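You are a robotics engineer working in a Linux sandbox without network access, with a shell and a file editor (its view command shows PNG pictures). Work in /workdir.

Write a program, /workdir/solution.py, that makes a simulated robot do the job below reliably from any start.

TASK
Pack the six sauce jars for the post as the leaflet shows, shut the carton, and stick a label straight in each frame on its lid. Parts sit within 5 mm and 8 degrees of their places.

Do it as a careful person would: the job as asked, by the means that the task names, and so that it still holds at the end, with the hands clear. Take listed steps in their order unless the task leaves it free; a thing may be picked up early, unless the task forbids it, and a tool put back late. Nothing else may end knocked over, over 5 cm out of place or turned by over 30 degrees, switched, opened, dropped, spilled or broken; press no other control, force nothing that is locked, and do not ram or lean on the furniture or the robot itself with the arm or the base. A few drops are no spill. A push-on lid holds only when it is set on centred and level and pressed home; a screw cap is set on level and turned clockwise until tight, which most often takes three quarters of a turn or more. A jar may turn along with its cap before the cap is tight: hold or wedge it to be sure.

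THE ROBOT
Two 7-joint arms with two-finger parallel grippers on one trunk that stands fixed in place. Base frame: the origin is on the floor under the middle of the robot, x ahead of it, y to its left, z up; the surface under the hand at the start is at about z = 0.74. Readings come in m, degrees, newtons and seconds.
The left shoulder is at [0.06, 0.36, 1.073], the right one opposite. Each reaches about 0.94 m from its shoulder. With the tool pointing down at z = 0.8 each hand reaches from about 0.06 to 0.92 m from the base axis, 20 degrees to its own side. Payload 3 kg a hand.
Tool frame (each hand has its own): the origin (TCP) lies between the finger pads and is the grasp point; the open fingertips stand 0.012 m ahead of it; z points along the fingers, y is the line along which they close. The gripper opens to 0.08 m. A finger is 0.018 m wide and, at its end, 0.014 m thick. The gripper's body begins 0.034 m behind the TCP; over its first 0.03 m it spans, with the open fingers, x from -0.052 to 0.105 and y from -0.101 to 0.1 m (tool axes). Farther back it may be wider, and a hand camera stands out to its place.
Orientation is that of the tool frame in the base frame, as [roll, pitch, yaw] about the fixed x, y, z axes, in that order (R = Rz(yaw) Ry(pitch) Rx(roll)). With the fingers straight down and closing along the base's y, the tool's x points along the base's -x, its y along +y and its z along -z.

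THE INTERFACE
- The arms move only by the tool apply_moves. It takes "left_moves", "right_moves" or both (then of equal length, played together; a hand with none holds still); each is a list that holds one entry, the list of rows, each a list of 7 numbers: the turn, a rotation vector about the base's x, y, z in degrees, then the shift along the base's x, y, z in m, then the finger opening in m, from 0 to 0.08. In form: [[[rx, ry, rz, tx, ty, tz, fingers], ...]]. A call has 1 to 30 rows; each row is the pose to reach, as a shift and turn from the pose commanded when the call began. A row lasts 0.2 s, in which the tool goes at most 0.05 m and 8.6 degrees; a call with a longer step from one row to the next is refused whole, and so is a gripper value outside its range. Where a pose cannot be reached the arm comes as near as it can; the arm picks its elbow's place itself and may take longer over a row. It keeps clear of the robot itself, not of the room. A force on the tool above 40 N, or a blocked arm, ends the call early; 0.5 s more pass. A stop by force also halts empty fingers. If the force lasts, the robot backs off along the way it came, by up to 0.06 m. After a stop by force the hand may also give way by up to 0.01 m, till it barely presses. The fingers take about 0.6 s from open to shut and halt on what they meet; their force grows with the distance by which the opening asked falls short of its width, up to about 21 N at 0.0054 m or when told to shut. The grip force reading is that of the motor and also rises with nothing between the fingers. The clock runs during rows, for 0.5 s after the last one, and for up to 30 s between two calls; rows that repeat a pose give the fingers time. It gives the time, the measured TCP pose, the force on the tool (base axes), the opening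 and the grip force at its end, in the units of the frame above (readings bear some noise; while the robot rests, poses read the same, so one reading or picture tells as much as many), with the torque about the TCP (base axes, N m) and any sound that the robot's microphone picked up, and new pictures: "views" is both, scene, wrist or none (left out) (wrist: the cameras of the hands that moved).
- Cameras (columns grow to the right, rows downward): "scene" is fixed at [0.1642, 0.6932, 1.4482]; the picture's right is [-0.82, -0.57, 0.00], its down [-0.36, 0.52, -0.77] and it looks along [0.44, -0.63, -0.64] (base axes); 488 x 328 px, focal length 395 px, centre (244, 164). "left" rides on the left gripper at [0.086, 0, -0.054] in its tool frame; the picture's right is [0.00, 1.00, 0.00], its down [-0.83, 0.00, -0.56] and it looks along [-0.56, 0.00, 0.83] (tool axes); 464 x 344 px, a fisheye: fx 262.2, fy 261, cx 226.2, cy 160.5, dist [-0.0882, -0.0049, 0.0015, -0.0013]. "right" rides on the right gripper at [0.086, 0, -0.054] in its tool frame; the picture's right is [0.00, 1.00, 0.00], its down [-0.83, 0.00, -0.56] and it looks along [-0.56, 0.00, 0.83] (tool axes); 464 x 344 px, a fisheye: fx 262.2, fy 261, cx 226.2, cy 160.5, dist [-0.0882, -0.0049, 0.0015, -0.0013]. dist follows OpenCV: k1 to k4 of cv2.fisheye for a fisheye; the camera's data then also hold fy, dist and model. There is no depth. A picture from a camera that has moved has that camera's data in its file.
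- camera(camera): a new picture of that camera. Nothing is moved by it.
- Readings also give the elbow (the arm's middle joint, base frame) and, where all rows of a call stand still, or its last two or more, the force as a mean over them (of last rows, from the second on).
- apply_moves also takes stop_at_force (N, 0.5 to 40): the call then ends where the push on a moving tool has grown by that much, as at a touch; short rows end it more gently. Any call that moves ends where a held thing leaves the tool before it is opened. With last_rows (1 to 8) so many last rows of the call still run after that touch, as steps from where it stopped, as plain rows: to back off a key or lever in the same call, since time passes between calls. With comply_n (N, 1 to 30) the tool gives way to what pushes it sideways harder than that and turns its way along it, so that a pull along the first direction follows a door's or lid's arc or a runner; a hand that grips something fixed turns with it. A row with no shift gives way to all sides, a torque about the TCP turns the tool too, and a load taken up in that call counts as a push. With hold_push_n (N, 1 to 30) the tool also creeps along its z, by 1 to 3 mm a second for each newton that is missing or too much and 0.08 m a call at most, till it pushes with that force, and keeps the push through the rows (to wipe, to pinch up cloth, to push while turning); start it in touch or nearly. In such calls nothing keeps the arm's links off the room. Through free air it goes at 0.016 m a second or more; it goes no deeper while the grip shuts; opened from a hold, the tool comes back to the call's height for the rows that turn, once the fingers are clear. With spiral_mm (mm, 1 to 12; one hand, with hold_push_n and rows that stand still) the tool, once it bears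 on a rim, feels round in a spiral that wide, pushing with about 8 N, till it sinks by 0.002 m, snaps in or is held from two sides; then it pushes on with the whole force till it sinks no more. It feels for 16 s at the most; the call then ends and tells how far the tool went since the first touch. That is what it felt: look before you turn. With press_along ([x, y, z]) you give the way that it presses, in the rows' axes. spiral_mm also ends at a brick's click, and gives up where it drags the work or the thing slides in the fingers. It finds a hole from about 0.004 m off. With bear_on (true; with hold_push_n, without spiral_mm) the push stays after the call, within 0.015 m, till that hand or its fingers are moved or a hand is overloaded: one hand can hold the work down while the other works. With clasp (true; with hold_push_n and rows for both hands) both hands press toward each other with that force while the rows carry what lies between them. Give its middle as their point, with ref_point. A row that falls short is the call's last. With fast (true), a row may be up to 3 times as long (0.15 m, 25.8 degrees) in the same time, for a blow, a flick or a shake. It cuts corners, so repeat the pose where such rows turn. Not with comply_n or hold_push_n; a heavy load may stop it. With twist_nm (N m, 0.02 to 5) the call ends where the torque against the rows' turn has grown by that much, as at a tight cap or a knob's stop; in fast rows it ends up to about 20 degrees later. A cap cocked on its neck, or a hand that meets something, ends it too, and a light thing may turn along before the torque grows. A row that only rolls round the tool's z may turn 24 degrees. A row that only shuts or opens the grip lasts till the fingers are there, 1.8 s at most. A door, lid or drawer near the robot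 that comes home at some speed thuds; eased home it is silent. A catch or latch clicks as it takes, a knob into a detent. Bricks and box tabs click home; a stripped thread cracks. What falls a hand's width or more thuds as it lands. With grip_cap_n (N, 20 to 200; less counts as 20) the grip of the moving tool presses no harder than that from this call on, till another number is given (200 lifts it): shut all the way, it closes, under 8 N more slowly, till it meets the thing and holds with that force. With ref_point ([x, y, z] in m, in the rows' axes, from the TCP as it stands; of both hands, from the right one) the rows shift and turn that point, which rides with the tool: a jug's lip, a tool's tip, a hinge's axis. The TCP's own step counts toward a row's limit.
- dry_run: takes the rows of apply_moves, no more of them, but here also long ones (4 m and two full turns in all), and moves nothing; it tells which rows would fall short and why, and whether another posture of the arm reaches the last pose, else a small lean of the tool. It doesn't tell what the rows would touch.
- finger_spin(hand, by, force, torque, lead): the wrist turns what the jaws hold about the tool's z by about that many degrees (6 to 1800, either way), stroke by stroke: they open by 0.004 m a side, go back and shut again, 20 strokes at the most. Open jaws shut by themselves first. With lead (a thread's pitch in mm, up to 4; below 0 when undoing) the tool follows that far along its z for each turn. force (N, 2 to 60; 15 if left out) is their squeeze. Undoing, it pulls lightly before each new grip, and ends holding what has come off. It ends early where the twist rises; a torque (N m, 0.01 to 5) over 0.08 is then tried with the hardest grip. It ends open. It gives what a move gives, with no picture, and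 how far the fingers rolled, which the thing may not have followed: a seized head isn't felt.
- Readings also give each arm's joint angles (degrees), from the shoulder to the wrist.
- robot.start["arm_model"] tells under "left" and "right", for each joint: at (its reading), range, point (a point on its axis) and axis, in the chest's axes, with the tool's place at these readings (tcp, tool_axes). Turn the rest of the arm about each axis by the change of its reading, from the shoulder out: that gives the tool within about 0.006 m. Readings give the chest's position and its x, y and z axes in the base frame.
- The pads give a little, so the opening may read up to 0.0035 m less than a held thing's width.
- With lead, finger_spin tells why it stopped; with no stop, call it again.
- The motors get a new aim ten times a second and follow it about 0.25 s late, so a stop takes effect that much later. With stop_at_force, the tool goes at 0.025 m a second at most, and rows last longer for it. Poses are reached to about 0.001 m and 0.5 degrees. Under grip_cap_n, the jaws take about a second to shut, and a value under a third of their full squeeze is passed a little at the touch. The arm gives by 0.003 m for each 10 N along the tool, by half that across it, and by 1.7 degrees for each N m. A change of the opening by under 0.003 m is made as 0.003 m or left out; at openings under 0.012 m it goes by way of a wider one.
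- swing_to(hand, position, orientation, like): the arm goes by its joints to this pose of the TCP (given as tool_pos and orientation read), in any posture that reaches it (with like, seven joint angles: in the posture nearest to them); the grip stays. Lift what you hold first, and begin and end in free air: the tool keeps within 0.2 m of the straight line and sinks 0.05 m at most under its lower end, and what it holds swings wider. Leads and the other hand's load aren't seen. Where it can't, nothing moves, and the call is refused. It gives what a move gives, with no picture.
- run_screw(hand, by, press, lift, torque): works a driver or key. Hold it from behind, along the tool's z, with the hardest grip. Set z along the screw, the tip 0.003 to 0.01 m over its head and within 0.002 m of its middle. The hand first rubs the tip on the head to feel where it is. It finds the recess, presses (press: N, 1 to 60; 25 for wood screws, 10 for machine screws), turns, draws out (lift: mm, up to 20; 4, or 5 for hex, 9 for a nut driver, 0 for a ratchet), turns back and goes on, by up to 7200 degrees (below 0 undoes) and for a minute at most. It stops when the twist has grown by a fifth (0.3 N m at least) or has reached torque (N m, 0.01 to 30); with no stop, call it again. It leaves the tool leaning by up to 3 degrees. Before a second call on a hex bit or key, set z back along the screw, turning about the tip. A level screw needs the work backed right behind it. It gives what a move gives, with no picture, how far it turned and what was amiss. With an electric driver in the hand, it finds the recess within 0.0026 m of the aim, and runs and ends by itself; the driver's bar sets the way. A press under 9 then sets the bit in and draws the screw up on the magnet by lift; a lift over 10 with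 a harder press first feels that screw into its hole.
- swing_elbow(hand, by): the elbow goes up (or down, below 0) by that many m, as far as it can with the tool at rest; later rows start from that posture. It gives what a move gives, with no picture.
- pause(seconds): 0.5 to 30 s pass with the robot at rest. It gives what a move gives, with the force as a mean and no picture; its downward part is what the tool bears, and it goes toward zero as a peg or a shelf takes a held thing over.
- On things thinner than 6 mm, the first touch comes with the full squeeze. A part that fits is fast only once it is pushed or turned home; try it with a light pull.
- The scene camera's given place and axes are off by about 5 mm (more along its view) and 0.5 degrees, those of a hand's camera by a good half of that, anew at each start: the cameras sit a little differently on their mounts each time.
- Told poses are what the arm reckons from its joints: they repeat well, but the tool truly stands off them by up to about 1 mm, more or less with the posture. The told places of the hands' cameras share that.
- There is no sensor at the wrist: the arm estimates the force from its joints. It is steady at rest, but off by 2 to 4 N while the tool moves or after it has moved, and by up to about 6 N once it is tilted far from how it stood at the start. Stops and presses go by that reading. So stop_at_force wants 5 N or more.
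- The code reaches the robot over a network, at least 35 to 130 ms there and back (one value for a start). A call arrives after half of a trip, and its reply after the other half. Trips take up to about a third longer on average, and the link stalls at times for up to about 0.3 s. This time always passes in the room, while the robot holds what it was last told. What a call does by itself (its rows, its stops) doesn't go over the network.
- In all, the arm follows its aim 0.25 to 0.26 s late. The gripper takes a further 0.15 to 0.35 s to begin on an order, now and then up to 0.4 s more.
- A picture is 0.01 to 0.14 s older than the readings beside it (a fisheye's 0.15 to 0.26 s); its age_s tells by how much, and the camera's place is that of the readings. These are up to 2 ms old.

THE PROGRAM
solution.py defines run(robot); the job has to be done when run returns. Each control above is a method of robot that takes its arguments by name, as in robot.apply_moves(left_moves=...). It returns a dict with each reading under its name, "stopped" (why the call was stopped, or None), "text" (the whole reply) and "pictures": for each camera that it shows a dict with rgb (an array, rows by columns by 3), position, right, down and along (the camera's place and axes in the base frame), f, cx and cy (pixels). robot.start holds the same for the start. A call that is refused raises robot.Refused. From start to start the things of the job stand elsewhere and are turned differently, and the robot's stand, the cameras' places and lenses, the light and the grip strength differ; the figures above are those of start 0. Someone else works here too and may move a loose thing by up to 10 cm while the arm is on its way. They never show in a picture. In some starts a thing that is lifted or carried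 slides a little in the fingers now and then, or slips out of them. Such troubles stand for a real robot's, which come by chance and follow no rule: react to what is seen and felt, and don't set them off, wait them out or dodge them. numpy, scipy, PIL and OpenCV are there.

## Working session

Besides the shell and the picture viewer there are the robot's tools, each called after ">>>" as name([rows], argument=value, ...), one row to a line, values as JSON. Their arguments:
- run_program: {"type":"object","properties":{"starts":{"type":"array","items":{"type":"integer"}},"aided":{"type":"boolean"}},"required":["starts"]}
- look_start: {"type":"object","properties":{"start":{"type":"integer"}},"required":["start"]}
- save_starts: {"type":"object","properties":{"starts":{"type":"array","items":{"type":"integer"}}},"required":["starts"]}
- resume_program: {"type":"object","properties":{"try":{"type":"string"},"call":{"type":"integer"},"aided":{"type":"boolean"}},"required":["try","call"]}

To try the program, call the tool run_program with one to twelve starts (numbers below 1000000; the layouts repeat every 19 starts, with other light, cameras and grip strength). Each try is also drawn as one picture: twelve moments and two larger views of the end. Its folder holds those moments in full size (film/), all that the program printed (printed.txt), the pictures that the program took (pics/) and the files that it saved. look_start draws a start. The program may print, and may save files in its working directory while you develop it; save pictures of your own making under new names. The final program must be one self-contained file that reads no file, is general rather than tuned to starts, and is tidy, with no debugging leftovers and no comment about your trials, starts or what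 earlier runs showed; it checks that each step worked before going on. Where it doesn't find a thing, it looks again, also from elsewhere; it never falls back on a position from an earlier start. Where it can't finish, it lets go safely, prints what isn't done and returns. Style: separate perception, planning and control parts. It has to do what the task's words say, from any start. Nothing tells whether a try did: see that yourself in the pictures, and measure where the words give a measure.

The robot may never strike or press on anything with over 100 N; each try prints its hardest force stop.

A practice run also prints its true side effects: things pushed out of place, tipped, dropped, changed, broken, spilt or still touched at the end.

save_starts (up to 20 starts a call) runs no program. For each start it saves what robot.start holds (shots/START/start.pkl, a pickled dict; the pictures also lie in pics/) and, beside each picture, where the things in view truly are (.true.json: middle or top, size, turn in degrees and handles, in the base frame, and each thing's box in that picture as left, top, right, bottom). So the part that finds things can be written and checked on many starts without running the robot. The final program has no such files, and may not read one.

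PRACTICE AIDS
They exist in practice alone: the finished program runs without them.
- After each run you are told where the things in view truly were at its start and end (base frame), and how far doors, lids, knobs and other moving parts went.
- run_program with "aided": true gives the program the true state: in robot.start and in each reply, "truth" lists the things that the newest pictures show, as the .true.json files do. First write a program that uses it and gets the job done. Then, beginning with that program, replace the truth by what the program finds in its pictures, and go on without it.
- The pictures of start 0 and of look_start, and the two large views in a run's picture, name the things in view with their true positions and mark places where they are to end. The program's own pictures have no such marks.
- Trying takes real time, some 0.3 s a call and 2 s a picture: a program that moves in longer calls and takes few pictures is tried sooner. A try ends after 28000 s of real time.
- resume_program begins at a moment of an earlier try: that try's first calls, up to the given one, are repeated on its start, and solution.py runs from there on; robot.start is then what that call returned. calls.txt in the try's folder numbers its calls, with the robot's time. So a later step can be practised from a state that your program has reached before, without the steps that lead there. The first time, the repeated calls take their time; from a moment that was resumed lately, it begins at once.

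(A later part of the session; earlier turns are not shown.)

```bash
cd /workdir; mkdir -p dev; cat > dev/base.py <<'EOF'
import numpy as np, pickle, json
from scipy.spatial.transform import Rotation as Rot

def down(yaw=0., pitch=0., roll=0.):
    """tool pointing down; yaw 0: camera looks ahead. pitch>0: fingers point ahead"""
    return (Rot.from_euler('z',yaw,degrees=True)*Rot.from_euler('y',-pitch,degrees=True)*Rot.from_euler('x',roll,degrees=True)).as_matrix()@np.diag([-1.,1,-1])

class Arm:
    def __init__(s, robot, side, log):
        s.r=robot; s.side=side; s.log=log
        s.read(robot.start); s.grip=s.opening
    def read(s, rep):
        s.rep=rep
        s.p=np.array(rep[s.side+'_tool_pos']); s.R=Rot.from_euler('xyz',rep[s.side+'_orientation'],degrees=True).as_matrix()
        s.opening=rep[s.side+'_opening']; s.f=np.array(rep[s.side+'_wrist_force'])
    def move(s,p=None,R=None,grip=None,step=0.04,views='none',hold=0,**kw):
        p=s.p if p is None else np.array(p,float); R=s.R if R is None else R
        g=s.grip if grip is None else grip
        rv=Rot.from_matrix(R@s.R.T).as_rotvec(degrees=True); d=p-s.p
        n=max(1,int(np.ceil(max(np.linalg.norm(d)/step,np.linalg.norm(rv)/8))))
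        while n+hold>30:
            k=25/n
            s.move(s.p+d*k,Rot.from_rotvec(rv*k,degrees=True).as_matrix()@s.R,g,step,**kw)
            if s.rep['stopped']: return s.rep
            rv=Rot.from_matrix(R@s.R.T).as_rotvec(degrees=True); d=p-s.p
            n=max(1,int(np.ceil(max(np.linalg.norm(d)/step,np.linalg.norm(rv)/8))))
        rows=[[*map(float,rv*k/n),*map(float,d*k/n),float(g)] for k in range(1,n+1)]
        rows+= [rows[-1]]*hold
        rep=s.r.apply_moves(**{s.side+'_moves':[rows]},views=views,**kw)
        s.grip=g; s.read(rep)
        print(s.side,'->',np.round(p,4),'at',s.p,rep[s.side+'_orientation'],'F',s.f,'open',s.opening,rep[s.side+'_gripper_force'],'stop',rep['stopped'],'t',rep['t'])
        return rep
    def look(s,name,cam=None):
        rep=s.r.camera(camera=cam or s.side)
        s.log[name]=rep
        return rep
EOF
cat > dev/e1.py <<'EOF'
def run(robot):
    log={}
    L=Arm(robot,'left',log); Rr=Arm(robot,'right',log)
    print([a for a in dir(robot) if not a.startswith('_')])
    def at(name,p,R):
        L.move(p,R,hold=2); rep=L.look(name)
        print(name,[(t['name'],t['centre'],t['size'],t['yaw']) for t in rep.get('truth',[]) if isinstance(t,dict)] or rep.get('truth'))
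    at('leafA',[0.76,0.08,1.06],down(0,25))
    print(L.rep['text'])
    at('leafB',[0.76,-0.05,1.06],down(0,25))
    at('leafC',[0.74,-0.05,0.96],down(0,25))
    at('leafD',[0.74,0.08,0.96],down(0,25))
    at('carton',[0.70,0.0,0.88],down(0,-10))
    at('cartonB',[0.654,0.04,0.87],down(60,0))
    L.move([0.65,0.1,0.95],down(0))
    at('lid',[0.69,0.25,0.94],down(0,-10))
    at('lab',[0.80,0.28,0.92],down(0,0))
    at('lab2',[0.78,0.28,0.90],down(0,30))
    L.move([0.65,0.3,0.95],down(0))
    at('div',[0.50,0.30,0.84],down(-11,0))
    at('div2',[0.44,0.31,0.84],down(-11,20))
    at('div3',[0.49,0.30,0.84],down(-70,0))
    L.move([0.45,0.2,0.95],down(0))
    at('pad',[0.47,0.02,0.84],down(0,0))
    at('slv',[0.43,-0.13,0.84],down(-30,0))
    pickle.dump(log,open('log.pkl','wb'))
EOF
cat dev/base.py dev/e1.py > solution.py
```

```text
(no output)
```

>>> run_program(starts=[0], aided=true)

```text
start 0: the program ran to its end; ended at 34 s after 31 calls; force stops 0; side effects: none; picture: runs/003_start0/film.png
truly, at the start (base frame, m): jar carton middle [0.654, -0.001, 0.763], turned -90.0 degrees; foam pad middle [0.455, 0.018, 0.745], turned -100.0 degrees; long divider middle [0.535, 0.299, 0.764], turned -101.0 degrees; short divider middle [0.493, 0.307, 0.764], turned -101.0 degrees; short divider middle [0.452, 0.315, 0.764], turned -101.0 degrees; net sleeve middle [0.396, -0.159, 0.764], turned 85.0 degrees; sauce jar middle [0.586, -0.164, 0.775], turned -130.0 degrees; net sleeve middle [0.418, -0.246, 0.764], turned 107.0 degrees; sauce jar middle [0.59, -0.252, 0.775], turned -111.0 degrees; net sleeve middle [0.418, -0.33, 0.764], turned 124.0 degrees; sauce jar middle [0.586, -0.343, 0.775], turned -97.0 degrees; net sleeve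 middle [0.497, -0.129, 0.764], turned 118.0 degrees; sauce jar middle [0.698, -0.167, 0.775], turned -67.0 degrees; net sleeve middle [0.501, -0.212, 0.764], turned 170.0 degrees; sauce jar middle [0.708, -0.243, 0.775], turned -36.0 degrees; net sleeve middle [0.516, -0.337, 0.764], turned -172.0 degrees
truly, at the end (base frame, m): jar carton middle [0.654, -0.001, 0.763], turned -90.0 degrees; foam pad middle [0.455, 0.018, 0.745], turned -100.0 degrees; long divider middle [0.535, 0.299, 0.764], turned -101.0 degrees; short divider middle [0.493, 0.307, 0.764], turned -101.0 degrees; short divider middle [0.452, 0.315, 0.764], turned -101.0 degrees; net sleeve middle [0.396, -0.159, 0.764], turned 85.0 degrees; sauce jar middle [0.586, -0.164, 0.775], turned -130.0 degrees; net sleeve middle [0.418, -0.246, 0.764], turned 107.0 degrees; sauce jar middle [0.59, -0.252, 0.775], turned -111.0 degrees; net sleeve middle [0.418, -0.33, 0.764], turned 124.0 degrees; sauce jar middle [0.586, -0.343, 0.775], turned -97.0 degrees; net sleeve middle [0.497, -0.129, 0.764], turned 118.0 degrees; sauce jar middle [0.698, -0.167, 0.775], turned -67.0 degrees; net sleeve middle [0.501, -0.212, 0.764], turned 170.0 degrees; sauce jar middle [0.708, -0.243, 0.775], turned -36.0 degrees; net sleeve middle [0.516, -0.337, 0.764], turned -172.0 degrees
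one t 30.0
left -> [0.47 0.02 0.84] at [0.4697 0.0203 0.84  ] [179.9, 0.2, -180.0] F [-1.1  0.8 -0.2] open 0.0799 0.1 stop None t 32.3
pad [('jar carton', [0.654, -0.001, 0.763], [0.2, 0.138, 0.046], -90.0), ('foam pad', [0.455, 0.018, 0.745], [0.172, 0.12, 0.01], -100.0), ('long divider', [0.535, 0.299, 0.764], [0.184, 0.003, 0.034], -101.0), ('short divider', [0.493, 0.307, 0.764], [0.122, 0.003, 0.034], -101.0), ('short divider', [0.452, 0.315, 0.764], [0.122, 0.003, 0.034], -101.0), ('net sleeve', [0.396, -0.159, 0.764], [0.053, 0.053, 0.048], 85.0), ('sauce jar', [0.586, -0.164, 0.775], [0.044, 0.044, 0.07], -130.0), ('net sleeve', [0.418, -0.246, 0.764], [0.053, 0.053, 0.048], 107.0), ('sauce jar', [0.59, -0.252, 0.775], [0.044, 0.044, 0.07], -111.0), ('net sleeve', [0.418, -0.33, 0.764], [0.053, 0.053, 0.048], 124.0), ('sauce jar', [0.586, -0.343, 0.775], [0.044, 0.044, 0.07], -97.0), ('net sleeve', [0.497, -0.129, 0.764], [0.053, 0.053, 0.048], 118.0), ('sauce jar', [0.698, -0.167, 0.775], [0.044, 0.044, 0.07], -67.0), ('net sleeve', [0.501, -0.212, 0.764], [0.053, 0.053, 0.048], 170.0), ('sauce jar', [0.708, -0.243, 0.775], [0.044, 0.044, 0.07], -36.0), ('net sleeve', [0.516, -0.337, 0.764], [0.053, 0.053, 0.048], -172.0)]
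left -> [ 0.43 -0.13  0.84] at [ 0.4302 -0.1301  0.8395] [-179.6, -0.3, 149.9] F [ 0.1  1.1 -1. ] open 0.0799 0.2 stop None t 34.2
slv [('jar carton', [0.654, -0.001, 0.763], [0.2, 0.138, 0.046], -90.0), ('foam pad', [0.455, 0.018, 0.745], [0.172, 0.12, 0.01], -100.0), ('long divider', [0.535, 0.299, 0.764], [0.184, 0.003, 0.034], -101.0), ('short divider', [0.493, 0.307, 0.764], [0.122, 0.003, 0.034], -101.0), ('short divider', [0.452, 0.315, 0.764], [0.122, 0.003, 0.034], -101.0), ('net sleeve', [0.396, -0.159, 0.764], [0.053, 0.053, 0.048], 85.0), ('sauce jar', [0.586, -0.164, 0.775], [0.044, 0.044, 0.07], -130.0), ('net sleeve', [0.418, -0.246, 0.764], [0.053, 0.053, 0.048], 107.0), ('sauce jar', [0.59, -0.252, 0.775], [0.044, 0.044, 0.07], -111.0), ('net sleeve', [0.418, -0.33, 0.764], [0.053, 0.053, 0.048], 124.0), ('sauce jar', [0.586, -0.343, 0.775], [0.044, 0.044, 0.07], -97.0), ('net sleeve', [0.497, -0.129, 0.764], [0.053, 0.053, 0.048], 118.0), ('sauce jar', [0.698, -0.167, 0.775], [0.044, 0.044, 0.07], -67.0), ('net sleeve', [0.501, -0.212, 0.764], [0.053, 0.053, 0.048], 170.0), ('sauce jar', [0.708, -0.243, 0.775], [0.044, 0.044, 0.07], -36.0), ('net sleeve', [0.516, -0.337, 0.764], [0.053, 0.053, 0.048], -172.0)]
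```

```bash
cd /workdir; ls runs/003_start0 runs/003_start0/pics; cat runs/003_start0/calls.txt | head -8; cut -c1-250 runs/003_start0/printed.txt | head -70
cat > dev/mont.py <<'EOF'
import sys, cv2, numpy as np, glob, os
def mont(files,out,cols=2,scale=2.0,gain=True):
    ims=[]
    for f in files:
        im=cv2.imread(f)
        if 'scene' not in f: im=im[::-1,::-1]
        im=im.astype(np.float32)
        if gain: im=im*min(2.0,235/np.percentile(im,99.5))
        im=cv2.resize(np.clip(im,0,255).astype(np.uint8),(int(464*scale),int(344*scale)),interpolation=cv2.INTER_CUBIC)
        cv2.putText(im,os.path.basename(f)[:-4],(5,18),0,0.6,(0,255,255),2); ims.append(im)
    while len(ims)%cols: ims.append(np.zeros_like(ims[0]))
    cv2.imwrite(out,np.vstack([np.hstack(ims[r:r+cols]) for r in range(0,len(ims),cols)]))
if __name__=='__main__':
    d=sys.argv[1]; cols=int(sys.argv[2]); scale=float(sys.argv[3]); out=sys.argv[4]
    allf=sorted(glob.glob(d+'/pics/*.png'))
    fs=[]
    for a in sys.argv[5:]:
        if '-' in a:
            lo,hi=map(int,a.split('-')); fs+=[f for f in allf if lo<=int(os.path.basename(f).split('_')[0])<=hi]
        else: fs+=[f for f in allf if int(os.path.basename(f).split('_')[0])==int(a)]
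    mont(fs,out,cols,scale)
EOF
```

```text
runs/003_start0:
calls.txt
film
film.png
log.pkl
pics
printed.txt
solution.py

runs/003_start0/pics:
000_left.json
000_left.png
000_right.json
000_right.png
000_scene.json
000_scene.png
002_left.json
002_left.png
004_left.json
004_left.png
007_left.json
007_left.png
009_left.json
009_left.png
011_left.json
011_left.png
014_left.json
014_left.png
017_left.json
017_left.png
020_left.json
020_left.png
022_left.json
022_left.png
026_left.json
026_left.png
028_left.json
028_left.png
030_left.json
030_left.png
034_left.json
034_left.png
036_left.json
036_left.png
1 2.0 s apply_moves
2 2.0 s camera
3 3.8 s apply_moves
4 3.9 s camera
5 5.5 s apply_moves
6 5.6 s camera
7 7.3 s apply_moves
8 7.4 s camera
['Refused', 'start']
left -> [0.76 0.08 1.06] at [0.7599 0.0792 1.0598] [179.9, 25.0, 179.9] F [-0.7 -0.7  0.2] open 0.0799 0.1 stop None t 2.0
leafA [('jar carton', [0.654, -0.001, 0.763], [0.2, 0.138, 0.046], -90.0), ('foam pad', [0.455, 0.018, 0.745], [0.172, 0.12, 0.01], -100.0), ('long divider', [0.535, 0.299, 0.764], [0.184, 0.003, 0.034], -101.0), ('short divider', [0.493, 0.307, 0.76
t: 2.0
left_tool_pos: [0.7599, 0.0792, 1.0598]
left_orientation: [179.9, 25.0, 179.9]
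left_wrist_force: [-0.7, -0.7, 0.2]
left_mean force: [-0.4, -0.16, 0.36]
left_wrist_torque: [0.01, 0.04, -0.26]
left_opening: 0.0799
left_gripper_force: 0.1
left_joint angles: [22.5, 26.3, 0.8, 91.1, -15.5, 40.4, 32.9]
left_elbow: [0.2571, 0.277, 1.32]
right_tool_pos: [0.5072, -0.3389, 0.9861]
right_orientation: [180.0, 0.1, 180.0]
right_wrist_force: [-0.3, -0.9, -1.2]
right_mean force: [-0.43, -0.56, -1.18]
right_wrist_torque: [-0.05, -0.05, -0.24]
right_opening: 0.0799
right_gripper_force: 0.2
right_joint angles: [0.5, -10.3, 2.2, 144.0, 0.5, 46.2, 2.2]
right_elbow: [0.085, -0.3569, 1.3992]
left joints allow a turn about the tool's z of: [260.0, -120.0]
chest position: [-0.0001, 0.0001, 1.0731]
chest axes: [[1.0, 0.0, 0.0], [0.0, 1.0, 0.0], [0.0, 0.0, 1.0]]
left -> [ 0.76 -0.05  1.06] at [ 0.7599 -0.0498  1.0602] [179.9, 25.0, 179.8] F [-1.2  0.2 -0.7] open 0.0799 0.1 stop None t 3.8
leafB [('jar carton', [0.654, -0.001, 0.763], [0.2, 0.138, 0.046], -90.0), ('foam pad', [0.455, 0.018, 0.745], [0.172, 0.12, 0.01], -100.0), ('long divider', [0.535, 0.299, 0.764], [0.184, 0.003, 0.034], -101.0), ('short divider', [0.493, 0.307, 0.76
left -> [ 0.74 -0.05  0.96] at [ 0.7401 -0.0494  0.9596] [179.9, 25.1, 179.9] F [-0.9  0.4 -0.2] open 0.0799 0.0 stop None t 5.5
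leafC [('jar carton', [0.654, -0.001, 0.763], [0.2, 0.138, 0.046], -90.0), ('foam pad', [0.455, 0.018, 0.745], [0.172, 0.12, 0.01], -100.0), ('long divider', [0.535, 0.299, 0.764], [0.184, 0.003, 0.034], -101.0), ('short divider', [0.493, 0.307, 0.76
left -> [0.74 0.08 0.96] at [0.7398 0.0796 0.9603] [-179.7, 25.1, -179.6] F [-1.2  0.3  0.3] open 0.0799 0.1 stop None t 7.3
leafD [('jar carton', [0.654, -0.001, 0.763], [0.2, 0.138, 0.046], -90.0), ('foam pad', [0.455, 0.018, 0.745], [0.172, 0.12, 0.01], -100.0), ('long divider', [0.535, 0.299, 0.764], [0.184, 0.003, 0.034], -101.0), ('short divider', [0.493, 0.307, 0.76
left -> [0.7  0.   0.88] at [0.7    0.     0.8801] [-180.0, -9.9, 179.9] F [ 0.2  1.6 -0.7] open 0.0799 0.1 stop None t 9.4
carton [('jar carton', [0.654, -0.001, 0.763], [0.2, 0.138, 0.046], -90.0), ('foam pad', [0.455, 0.018, 0.745], [0.172, 0.12, 0.01], -100.0), ('long divider', [0.535, 0.299, 0.764], [0.184, 0.003, 0.034], -101.0), ('short divider', [0.493, 0.307, 0.7
left -> [0.654 0.04  0.87 ] at [0.6544 0.0399 0.87  ] [-180.0, -0.3, -120.0] F [ 1.5 -0.2 -0.8] open 0.0799 0.0 stop None t 12.0
cartonB [('jar carton', [0.654, -0.001, 0.763], [0.2, 0.138, 0.046], -90.0), ('foam pad', [0.455, 0.018, 0.745], [0.172, 0.12, 0.01], -100.0), ('long divider', [0.535, 0.299, 0.764], [0.184, 0.003, 0.034], -101.0), ('short divider', [0.493, 0.307, 0.
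left -> [0.65 0.1  0.95] at [0.65   0.1005 0.9496] [179.9, 0.2, 180.0] F [0.9 1.5 0. ] open 0.0799 0.0 stop None t 14.4
left -> [0.69 0.25 0.94] at [0.69   0.2496 0.9396] [-179.8, -10.1, 180.0] F [ 0.5 -0.2 -1.8] open 0.0799 0.1 stop None t 16.2
lid [('jar carton', [0.654, -0.001, 0.763], [0.2, 0.138, 0.046], -90.0), ('foam pad', [0.455, 0.018, 0.745], [0.172, 0.12, 0.01], -100.0), ('long divider', [0.535, 0.299, 0.764], [0.184, 0.003, 0.034], -101.0), ('short divider', [0.493, 0.307, 0.764]
left -> [0.8  0.28 0.92] at [0.8    0.28   0.9207] [-180.0, -0.1, 179.9] F [-0.1  1.2  0.1] open 0.0799 0.1 stop None t 17.8
lab [('jar carton', [0.654, -0.001, 0.763], [0.2, 0.138, 0.046], -90.0), ('foam pad', [0.455, 0.018, 0.745], [0.172, 0.12, 0.01], -100.0), ('long divider', [0.535, 0.299, 0.764], [0.184, 0.003, 0.034], -101.0), ('short divider', [0.493, 0.307, 0.764]
left -> [0.78 0.28 0.9 ] at [0.7801 0.2802 0.9004] [-180.0, 30.2, -179.9] F [ 0.1 -0.6 -1.1] open 0.0799 0.1 stop None t 19.7
lab2 [('jar carton', [0.654, -0.001, 0.763], [0.2, 0.138, 0.046], -90.0), ('foam pad', [0.455, 0.018, 0.745], [0.172, 0.12, 0.01], -100.0), ('long divider', [0.535, 0.299, 0.764], [0.184, 0.003, 0.034], -101.0), ('short divider', [0.493, 0.307, 0.764
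left -> [0.65 0.3  0.95] at [0.6491 0.3    0.9495] [-179.9, 0.0, 180.0] F [-0.4  1.4 -1.1] open 0.0799 0.1 stop None t 21.3
left -> [0.5  0.3  0.84] at [0.501  0.2995 0.8401] [179.8, 0.0, 169.4] F [0.8 0.8 0.3] open 0.0799 0.1 stop None t 23.2
div [('jar carton', [0.654, -0.001, 0.763], [0.2, 0.138, 0.046], -90.0), ('foam pad', [0.455, 0.018, 0.745], [0.172, 0.12, 0.01], -100.0), ('long divider', [0.535, 0.299, 0.764], [0.184, 0.003, 0.034], -101.0), ('short divider', [0.493, 0.307, 0.764]
left -> [0.44 0.31 0.84] at [0.44   0.3106 0.8396] [179.7, 19.9, 168.4] F [ 0.5 -0.2 -0.7] open 0.0799 0.0 stop None t 24.9
div2 [('jar carton', [0.654, -0.001, 0.763], [0.2, 0.138, 0.046], -90.0), ('foam pad', [0.455, 0.018, 0.745], [0.172, 0.12, 0.01], -100.0), ('long divider', [0.535, 0.299, 0.764], [0.184, 0.003, 0.034], -101.0), ('short divider', [0.493, 0.307, 0.764
left -> [0.49 0.3  0.84] at [0.4897 0.3002 0.8402] [-179.8, 0.1, 110.2] F [ 0.4  0.6 -0.3] open 0.0799 0.1 stop None t 27.6
div3 [('jar carton', [0.654, -0.001, 0.763], [0.2, 0.138, 0.046], -90.0), ('foam pad', [0.455, 0.018, 0.745], [0.172, 0.12, 0.01], -100.0), ('long divider', [0.535, 0.299, 0.764], [0.184, 0.003, 0.034], -101.0), ('short divider', [0.493, 0.307, 0.764
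left -> [0.45 0.2  0.95] at [0.4504 0.1992 0.9503] [179.8, -0.3, -179.8] F [ 0.4  1.5 -0.6] open 0.0799 0.0 stop None t 30.0
left -> [0.47 0.02 0.84] at [0.4697 0.0203 0.84  ] [179.9, 0.2, -180.0] F [-1.1  0.8 -0.2] open 0.0799 0.1 stop None t 32.3
pad [('jar carton', [0.654, -0.001, 0.763], [0.2, 0.138, 0.046], -90.0), ('foam pad', [0.455, 0.018, 0.745], [0.172, 0.12, 0.01], -100.0), ('long divider', [0.535, 0.299, 0.764], [0.184, 0.003, 0.034], -101.0), ('short divider', [0.493, 0.307, 0.764]
left -> [ 0.43 -0.13  0.84] at [ 0.4302 -0.1301  0.8395] [-179.6, -0.3, 149.9] F [ 0.1  1.1 -1. ] open 0.0799 0.2 stop None t 34.2
slv [('jar carton', [0.654, -0.001, 0.763], [0.2, 0.138, 0.046], -90.0), ('foam pad', [0.455, 0.018, 0.745], [0.172, 0.12, 0.01], -100.0), ('long divider', [0.535, 0.299, 0.764], [0.184, 0.003, 0.034], -101.0), ('short divider', [0.493, 0.307, 0.764]
```

```bash
cd /workdir; python3 dev/mont.py runs/003_start0 2 2 tmp/a.png 2-9; python3 dev/mont.py runs/003_start0 2 2 tmp/b.png 11-20;  python3 dev/mont.py runs/003_start0 2 2 tmp/c.png 22-30; python3 dev/mont.py runs/003_start0 2 2 tmp/d.png 34-36
```

```text
(no output)
```

View /workdir/tmp/a.png

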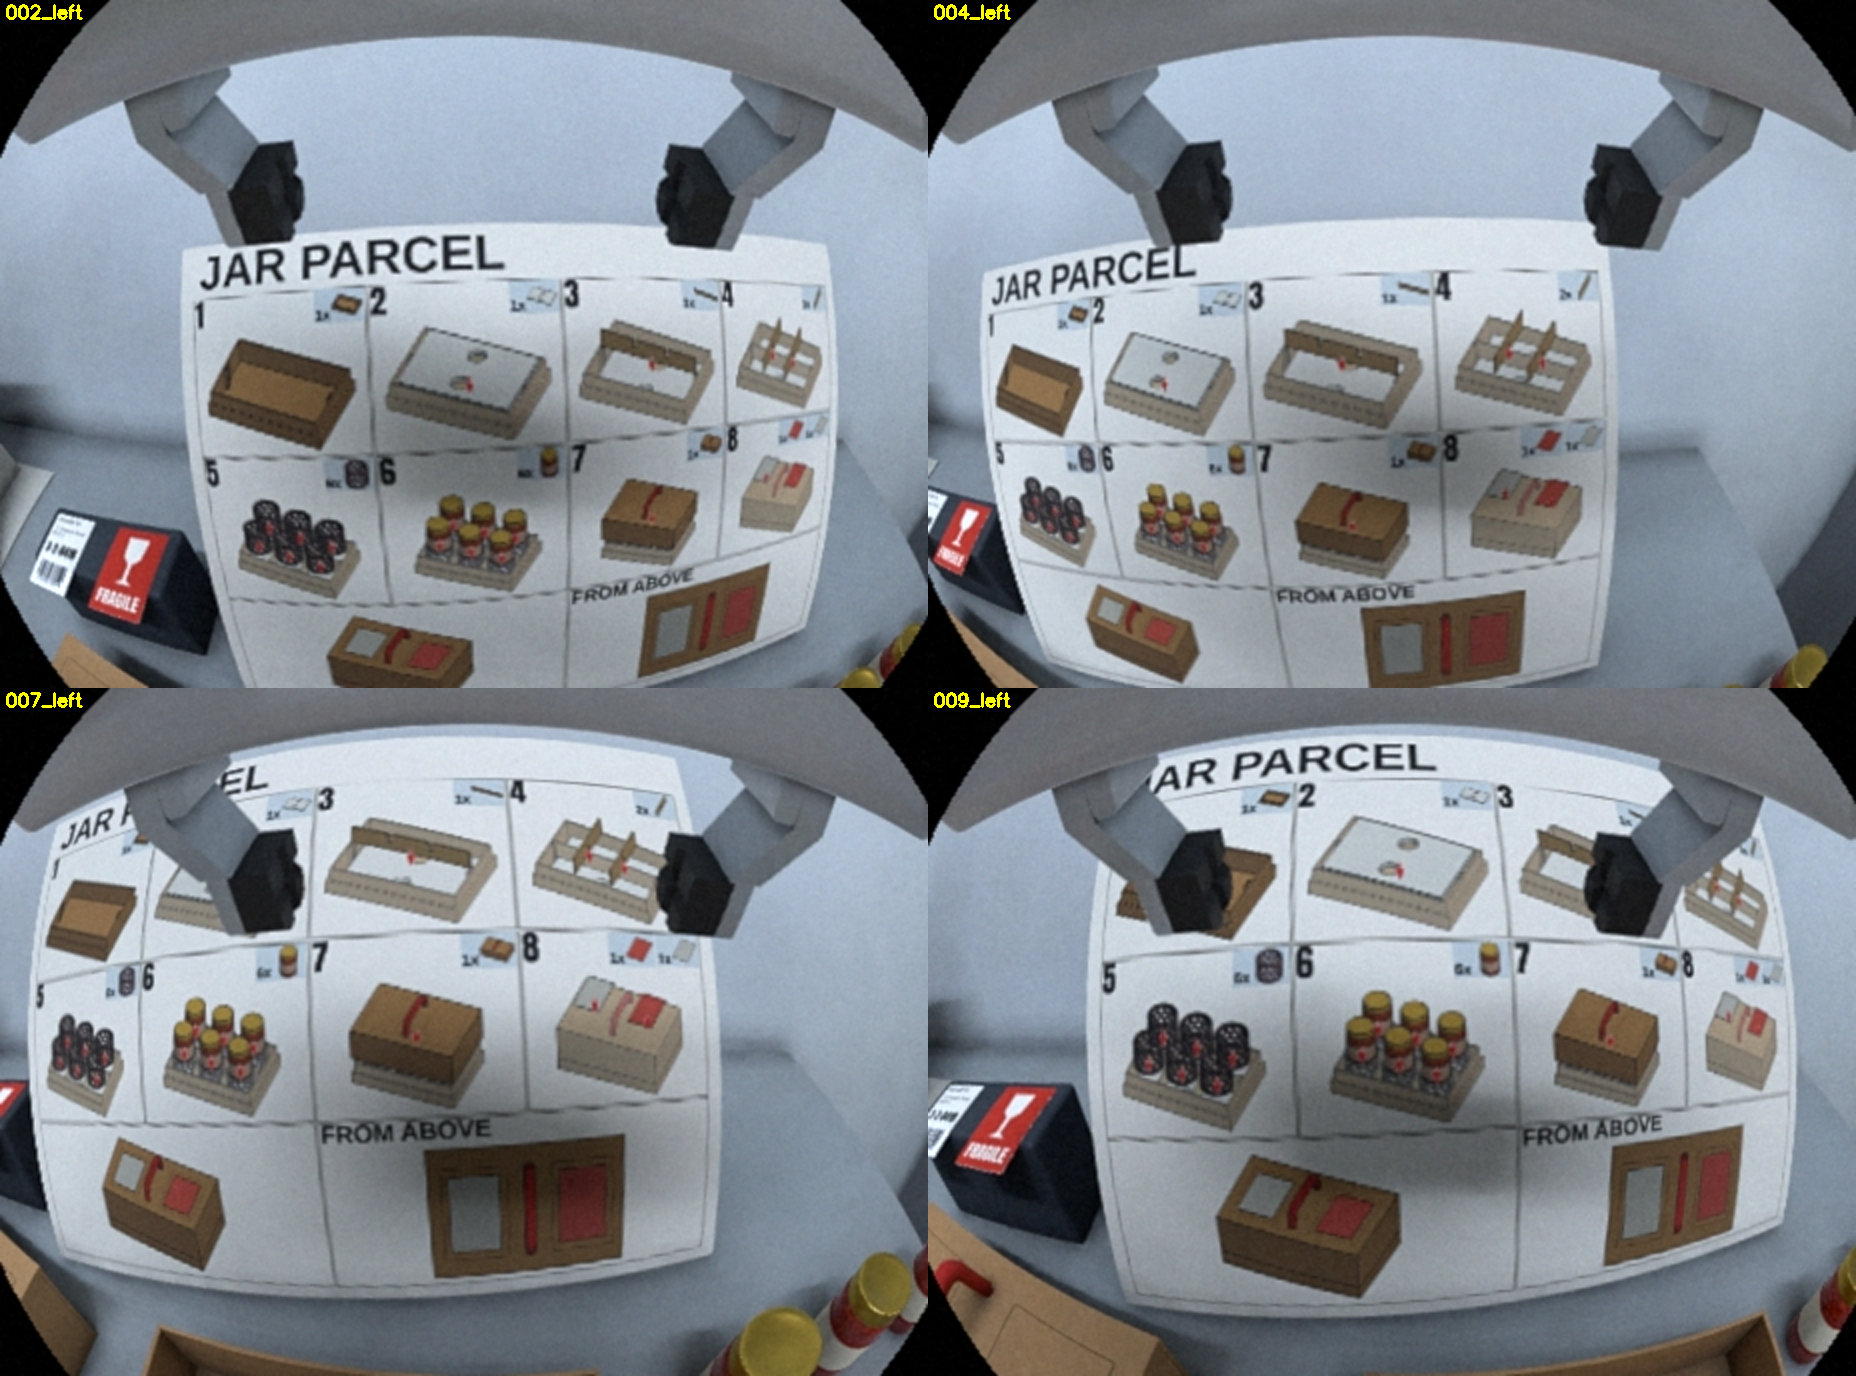

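View /workdir/tmp/b.png

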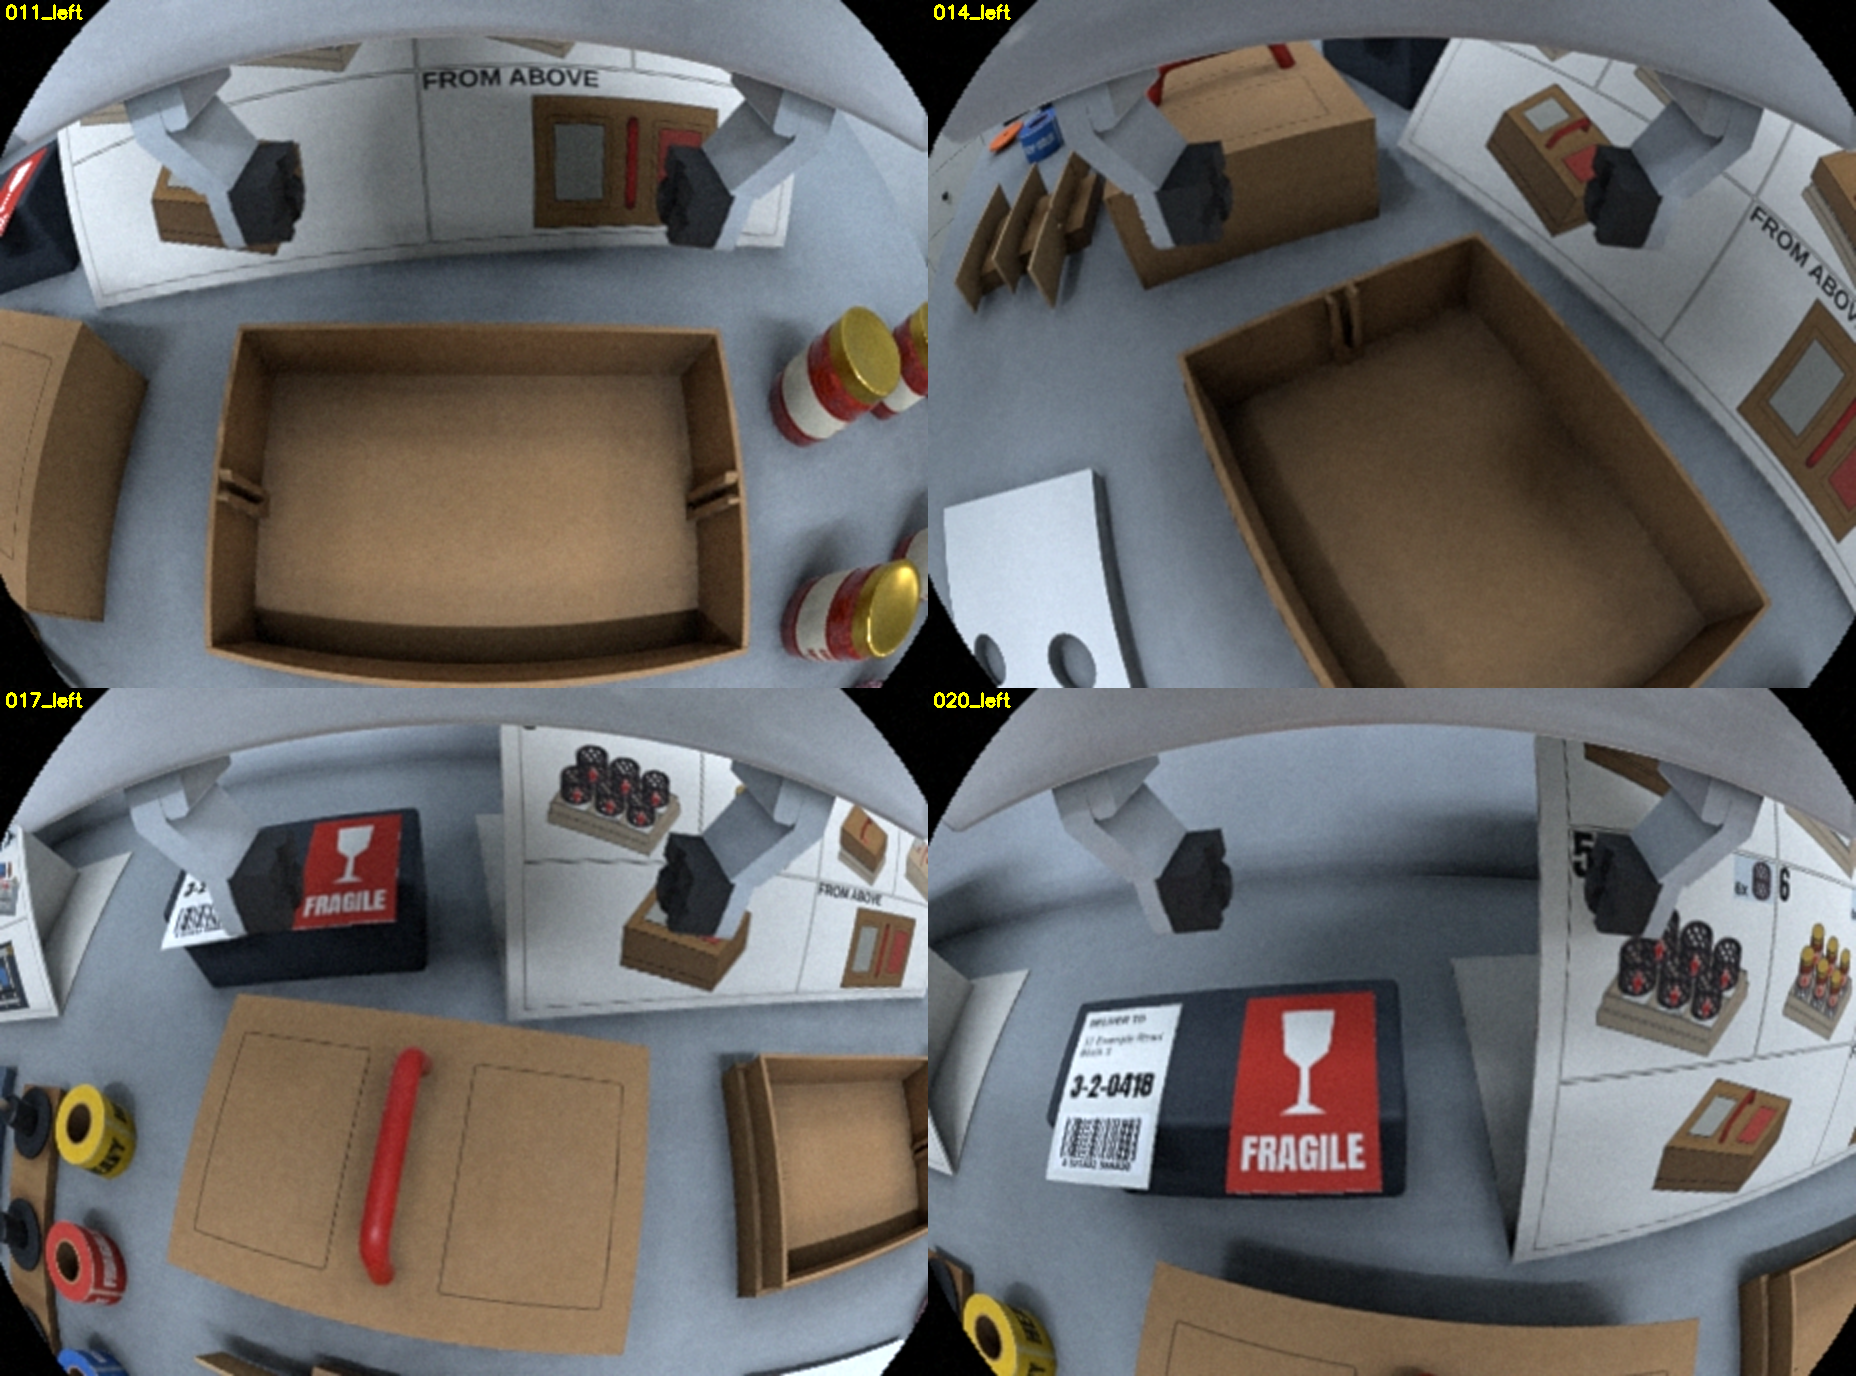

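View /workdir/tmp/c.png

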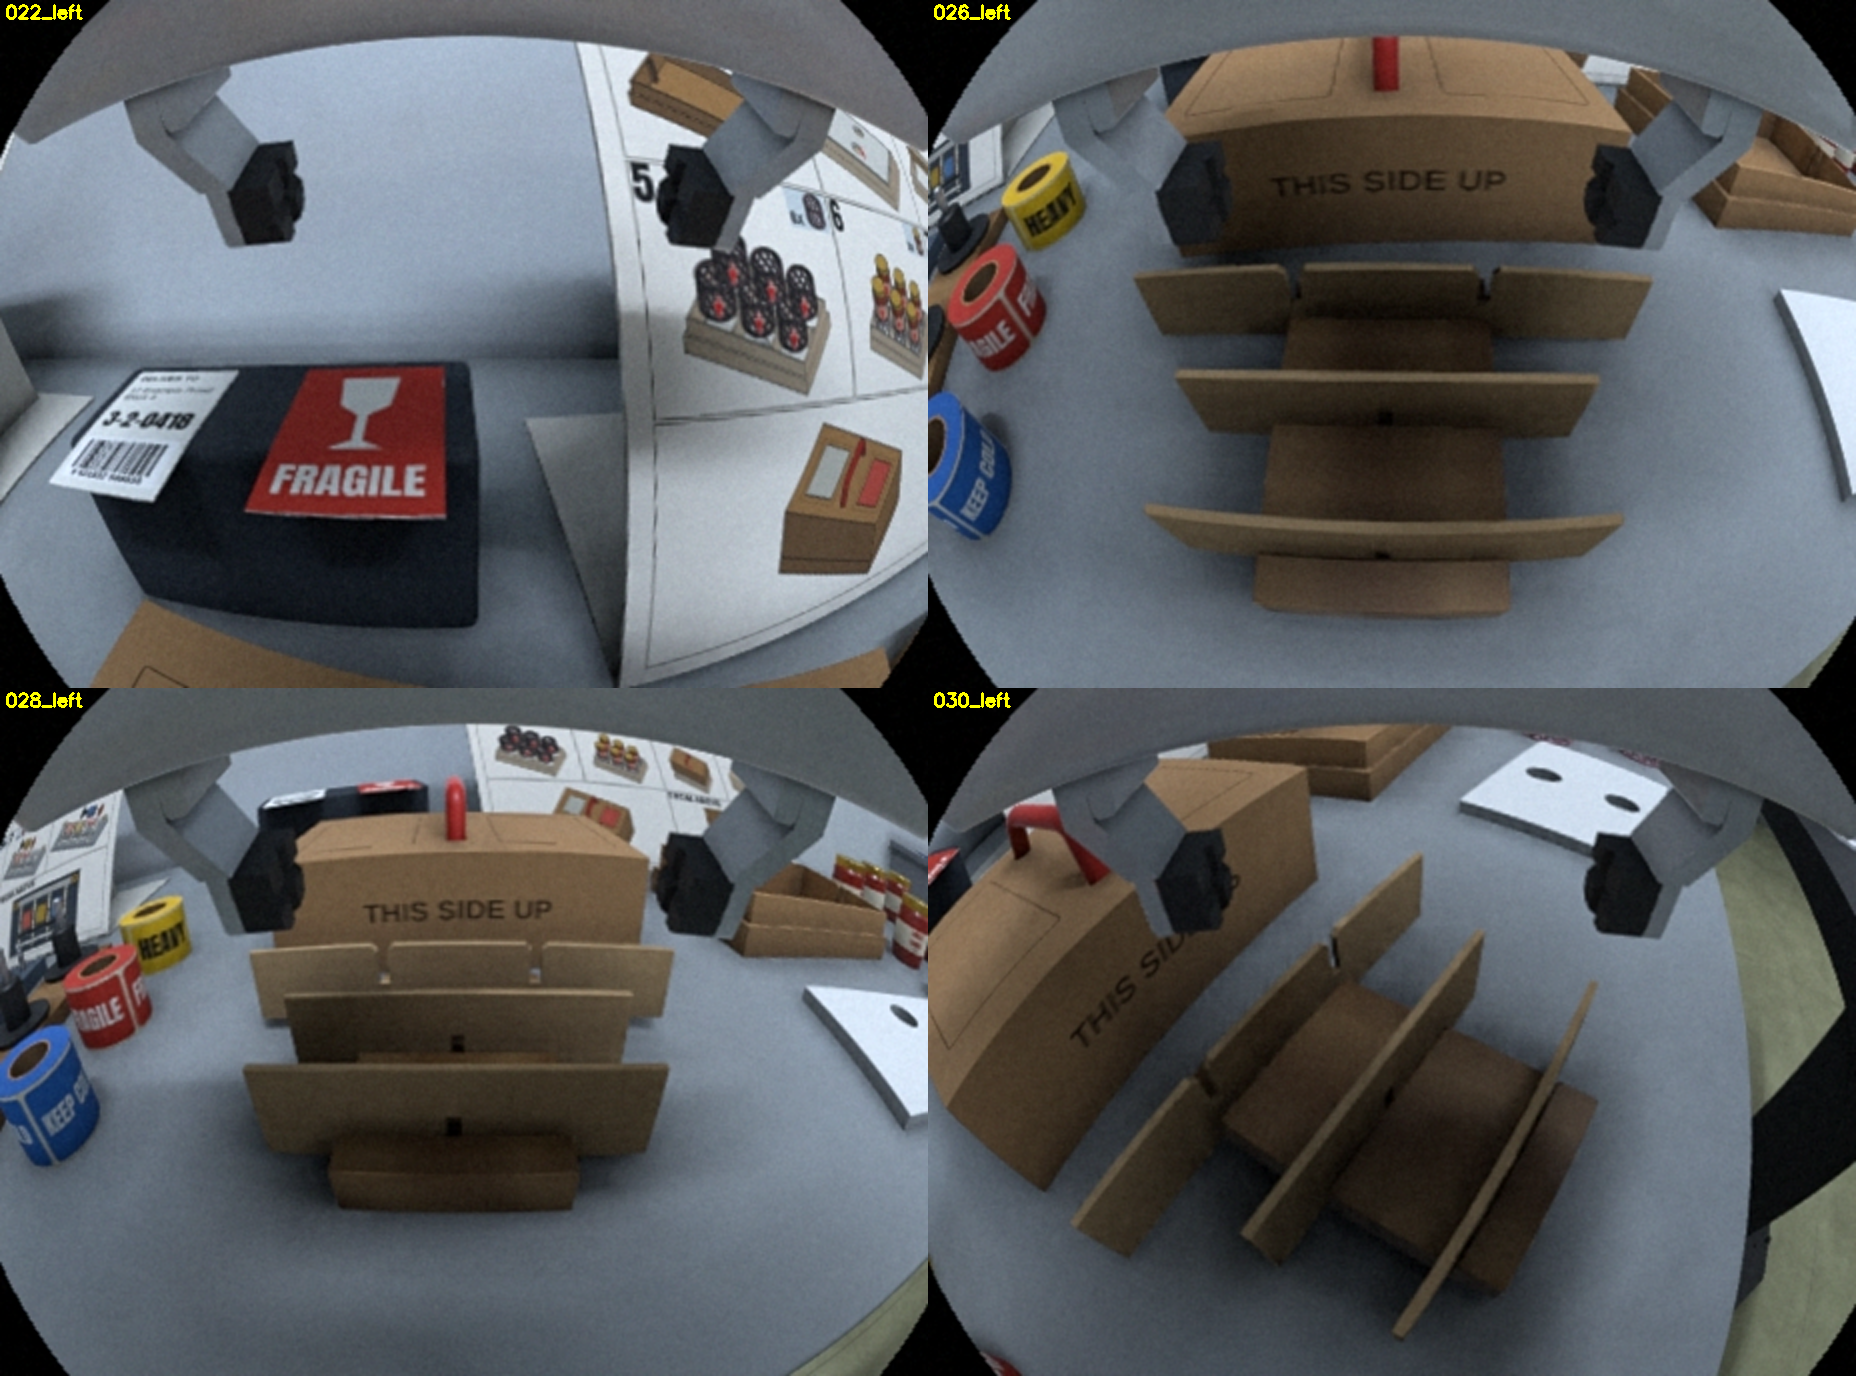

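View /workdir/runs/003_start0/film.png

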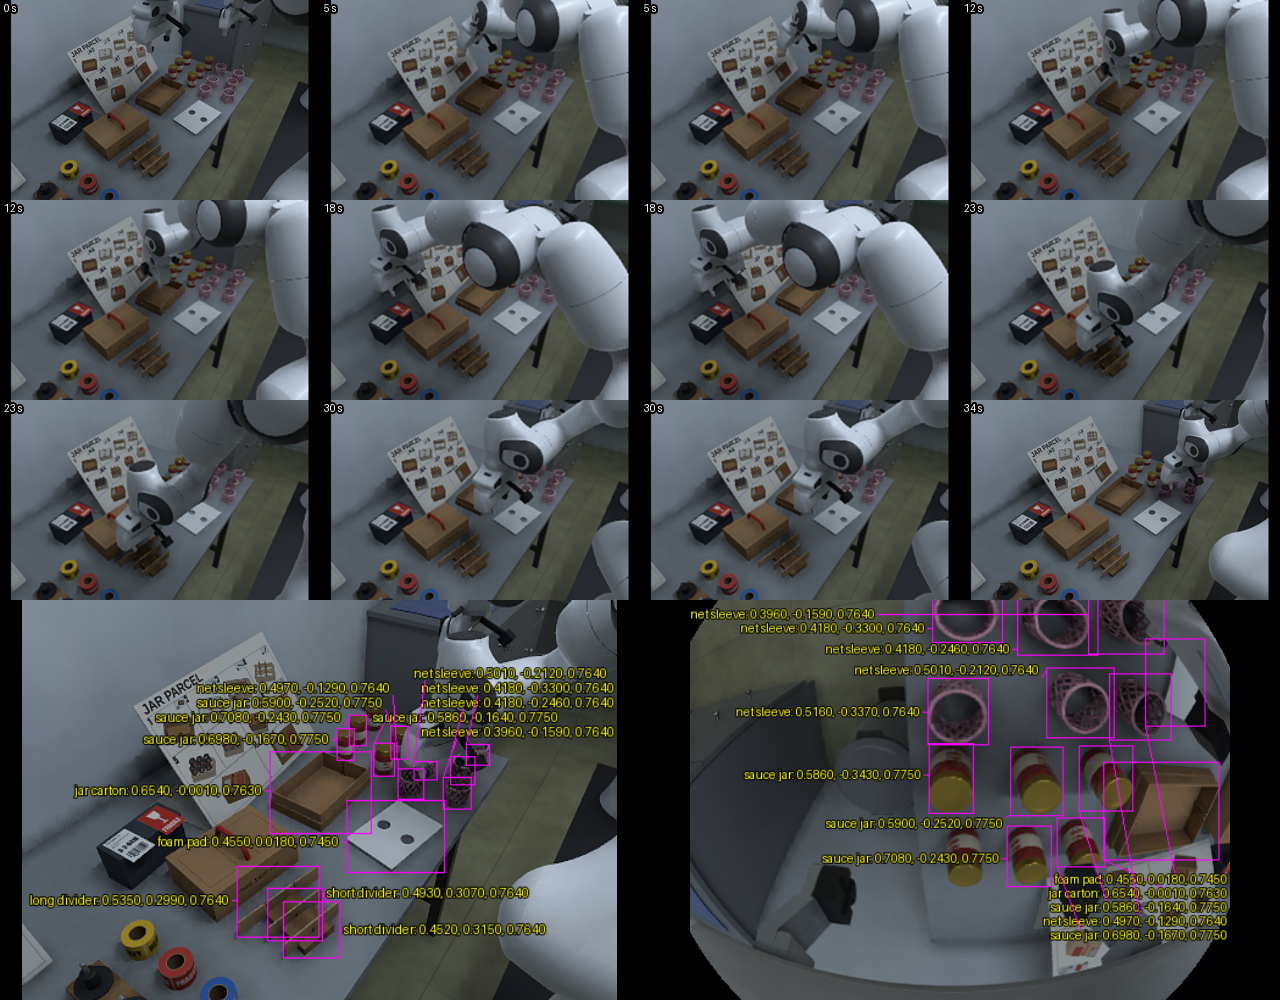

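```bash
cd /workdir; cat > dev/e2.py <<'EOF'
def run(robot):
    log={}
    L=Arm(robot,'left',log); Rr=Arm(robot,'right',log)
    def at(name,p,R,A=L):
        A.move(p,R,hold=2); rep=A.look(name)
    def orbit(name,c,yaw,dist,pitch=0,A=L,back=0.0):
        R=down(yaw,pitch); along=R@np.array([-0.56,0,0.83]); cam=np.array(c)-along*dist
        at(name,cam-R@np.array([0.086,0,-0.054]),R,A)
    Rr.move([0.35,-0.5,1.05])
    pad=[0.455,0.018,0.75]
    for y in (-100,-50,0,50,100):
        orbit(f'pad{y}',pad,y,0.20,-10)
    L.move([0.55,0.05,0.98],down(90))
    car=[0.654,0,0.775]
    for y in (100,50,0,-50,-100):
        orbit(f'car{y}',car,y,0.22,-10)
    at('g1',[0.654,-0.07,0.825],down(-90,0))
    at('g2',[0.654,-0.105,0.86],down(-90,-20))
    L.move([0.60,0.0,0.93],down(-90))
    at('back',[0.60,0.0,0.93],down(-150,0))
    L.move([0.55,0.1,0.95],down(-90))
    at('front',[0.51,0.0,0.84],down(0,20))
    L.move([0.6,0.25,0.98],down(0))
    lid=[0.66,0.26,0.81]
    for y in (0,-60,-120,-160):
        orbit(f'lid{y}',lid,y,0.23,-5)
    L.move([0.6,0.25,1.0],down(-80))
    lab=[0.83,0.27,0.82]
    for y in (-60,0,40):
        orbit(f'lab{y}',lab,y,0.17,0)
    L.move([0.7,0.3,0.98],down(0))
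    at('labside',[0.76,0.36,0.87],down(-75,20))
    L.move([0.6,0.3,0.98],down(0))
    div=[0.493,0.307,0.78]
    for y in (-101,-56,-11,34,79):
        orbit(f'div{y}',div,y,0.17,-10)
    L.move([0.45,0.45,1.05],down(0))
    for y in (0,60):
        orbit(f'slv{y}',[0.497,-0.129,0.78],y,0.16,0,Rr)
        orbit(f'jar{y}',[0.586,-0.164,0.80],y,0.16,0,Rr)
    for y in (-60,0,60):
        orbit(f'rpad{y}',pad,y,0.20,-10,Rr)
    pickle.dump(log,open('log.pkl','wb'))
EOF
cat dev/base.py dev/e2.py > solution.py
```

```text
(no output)
```

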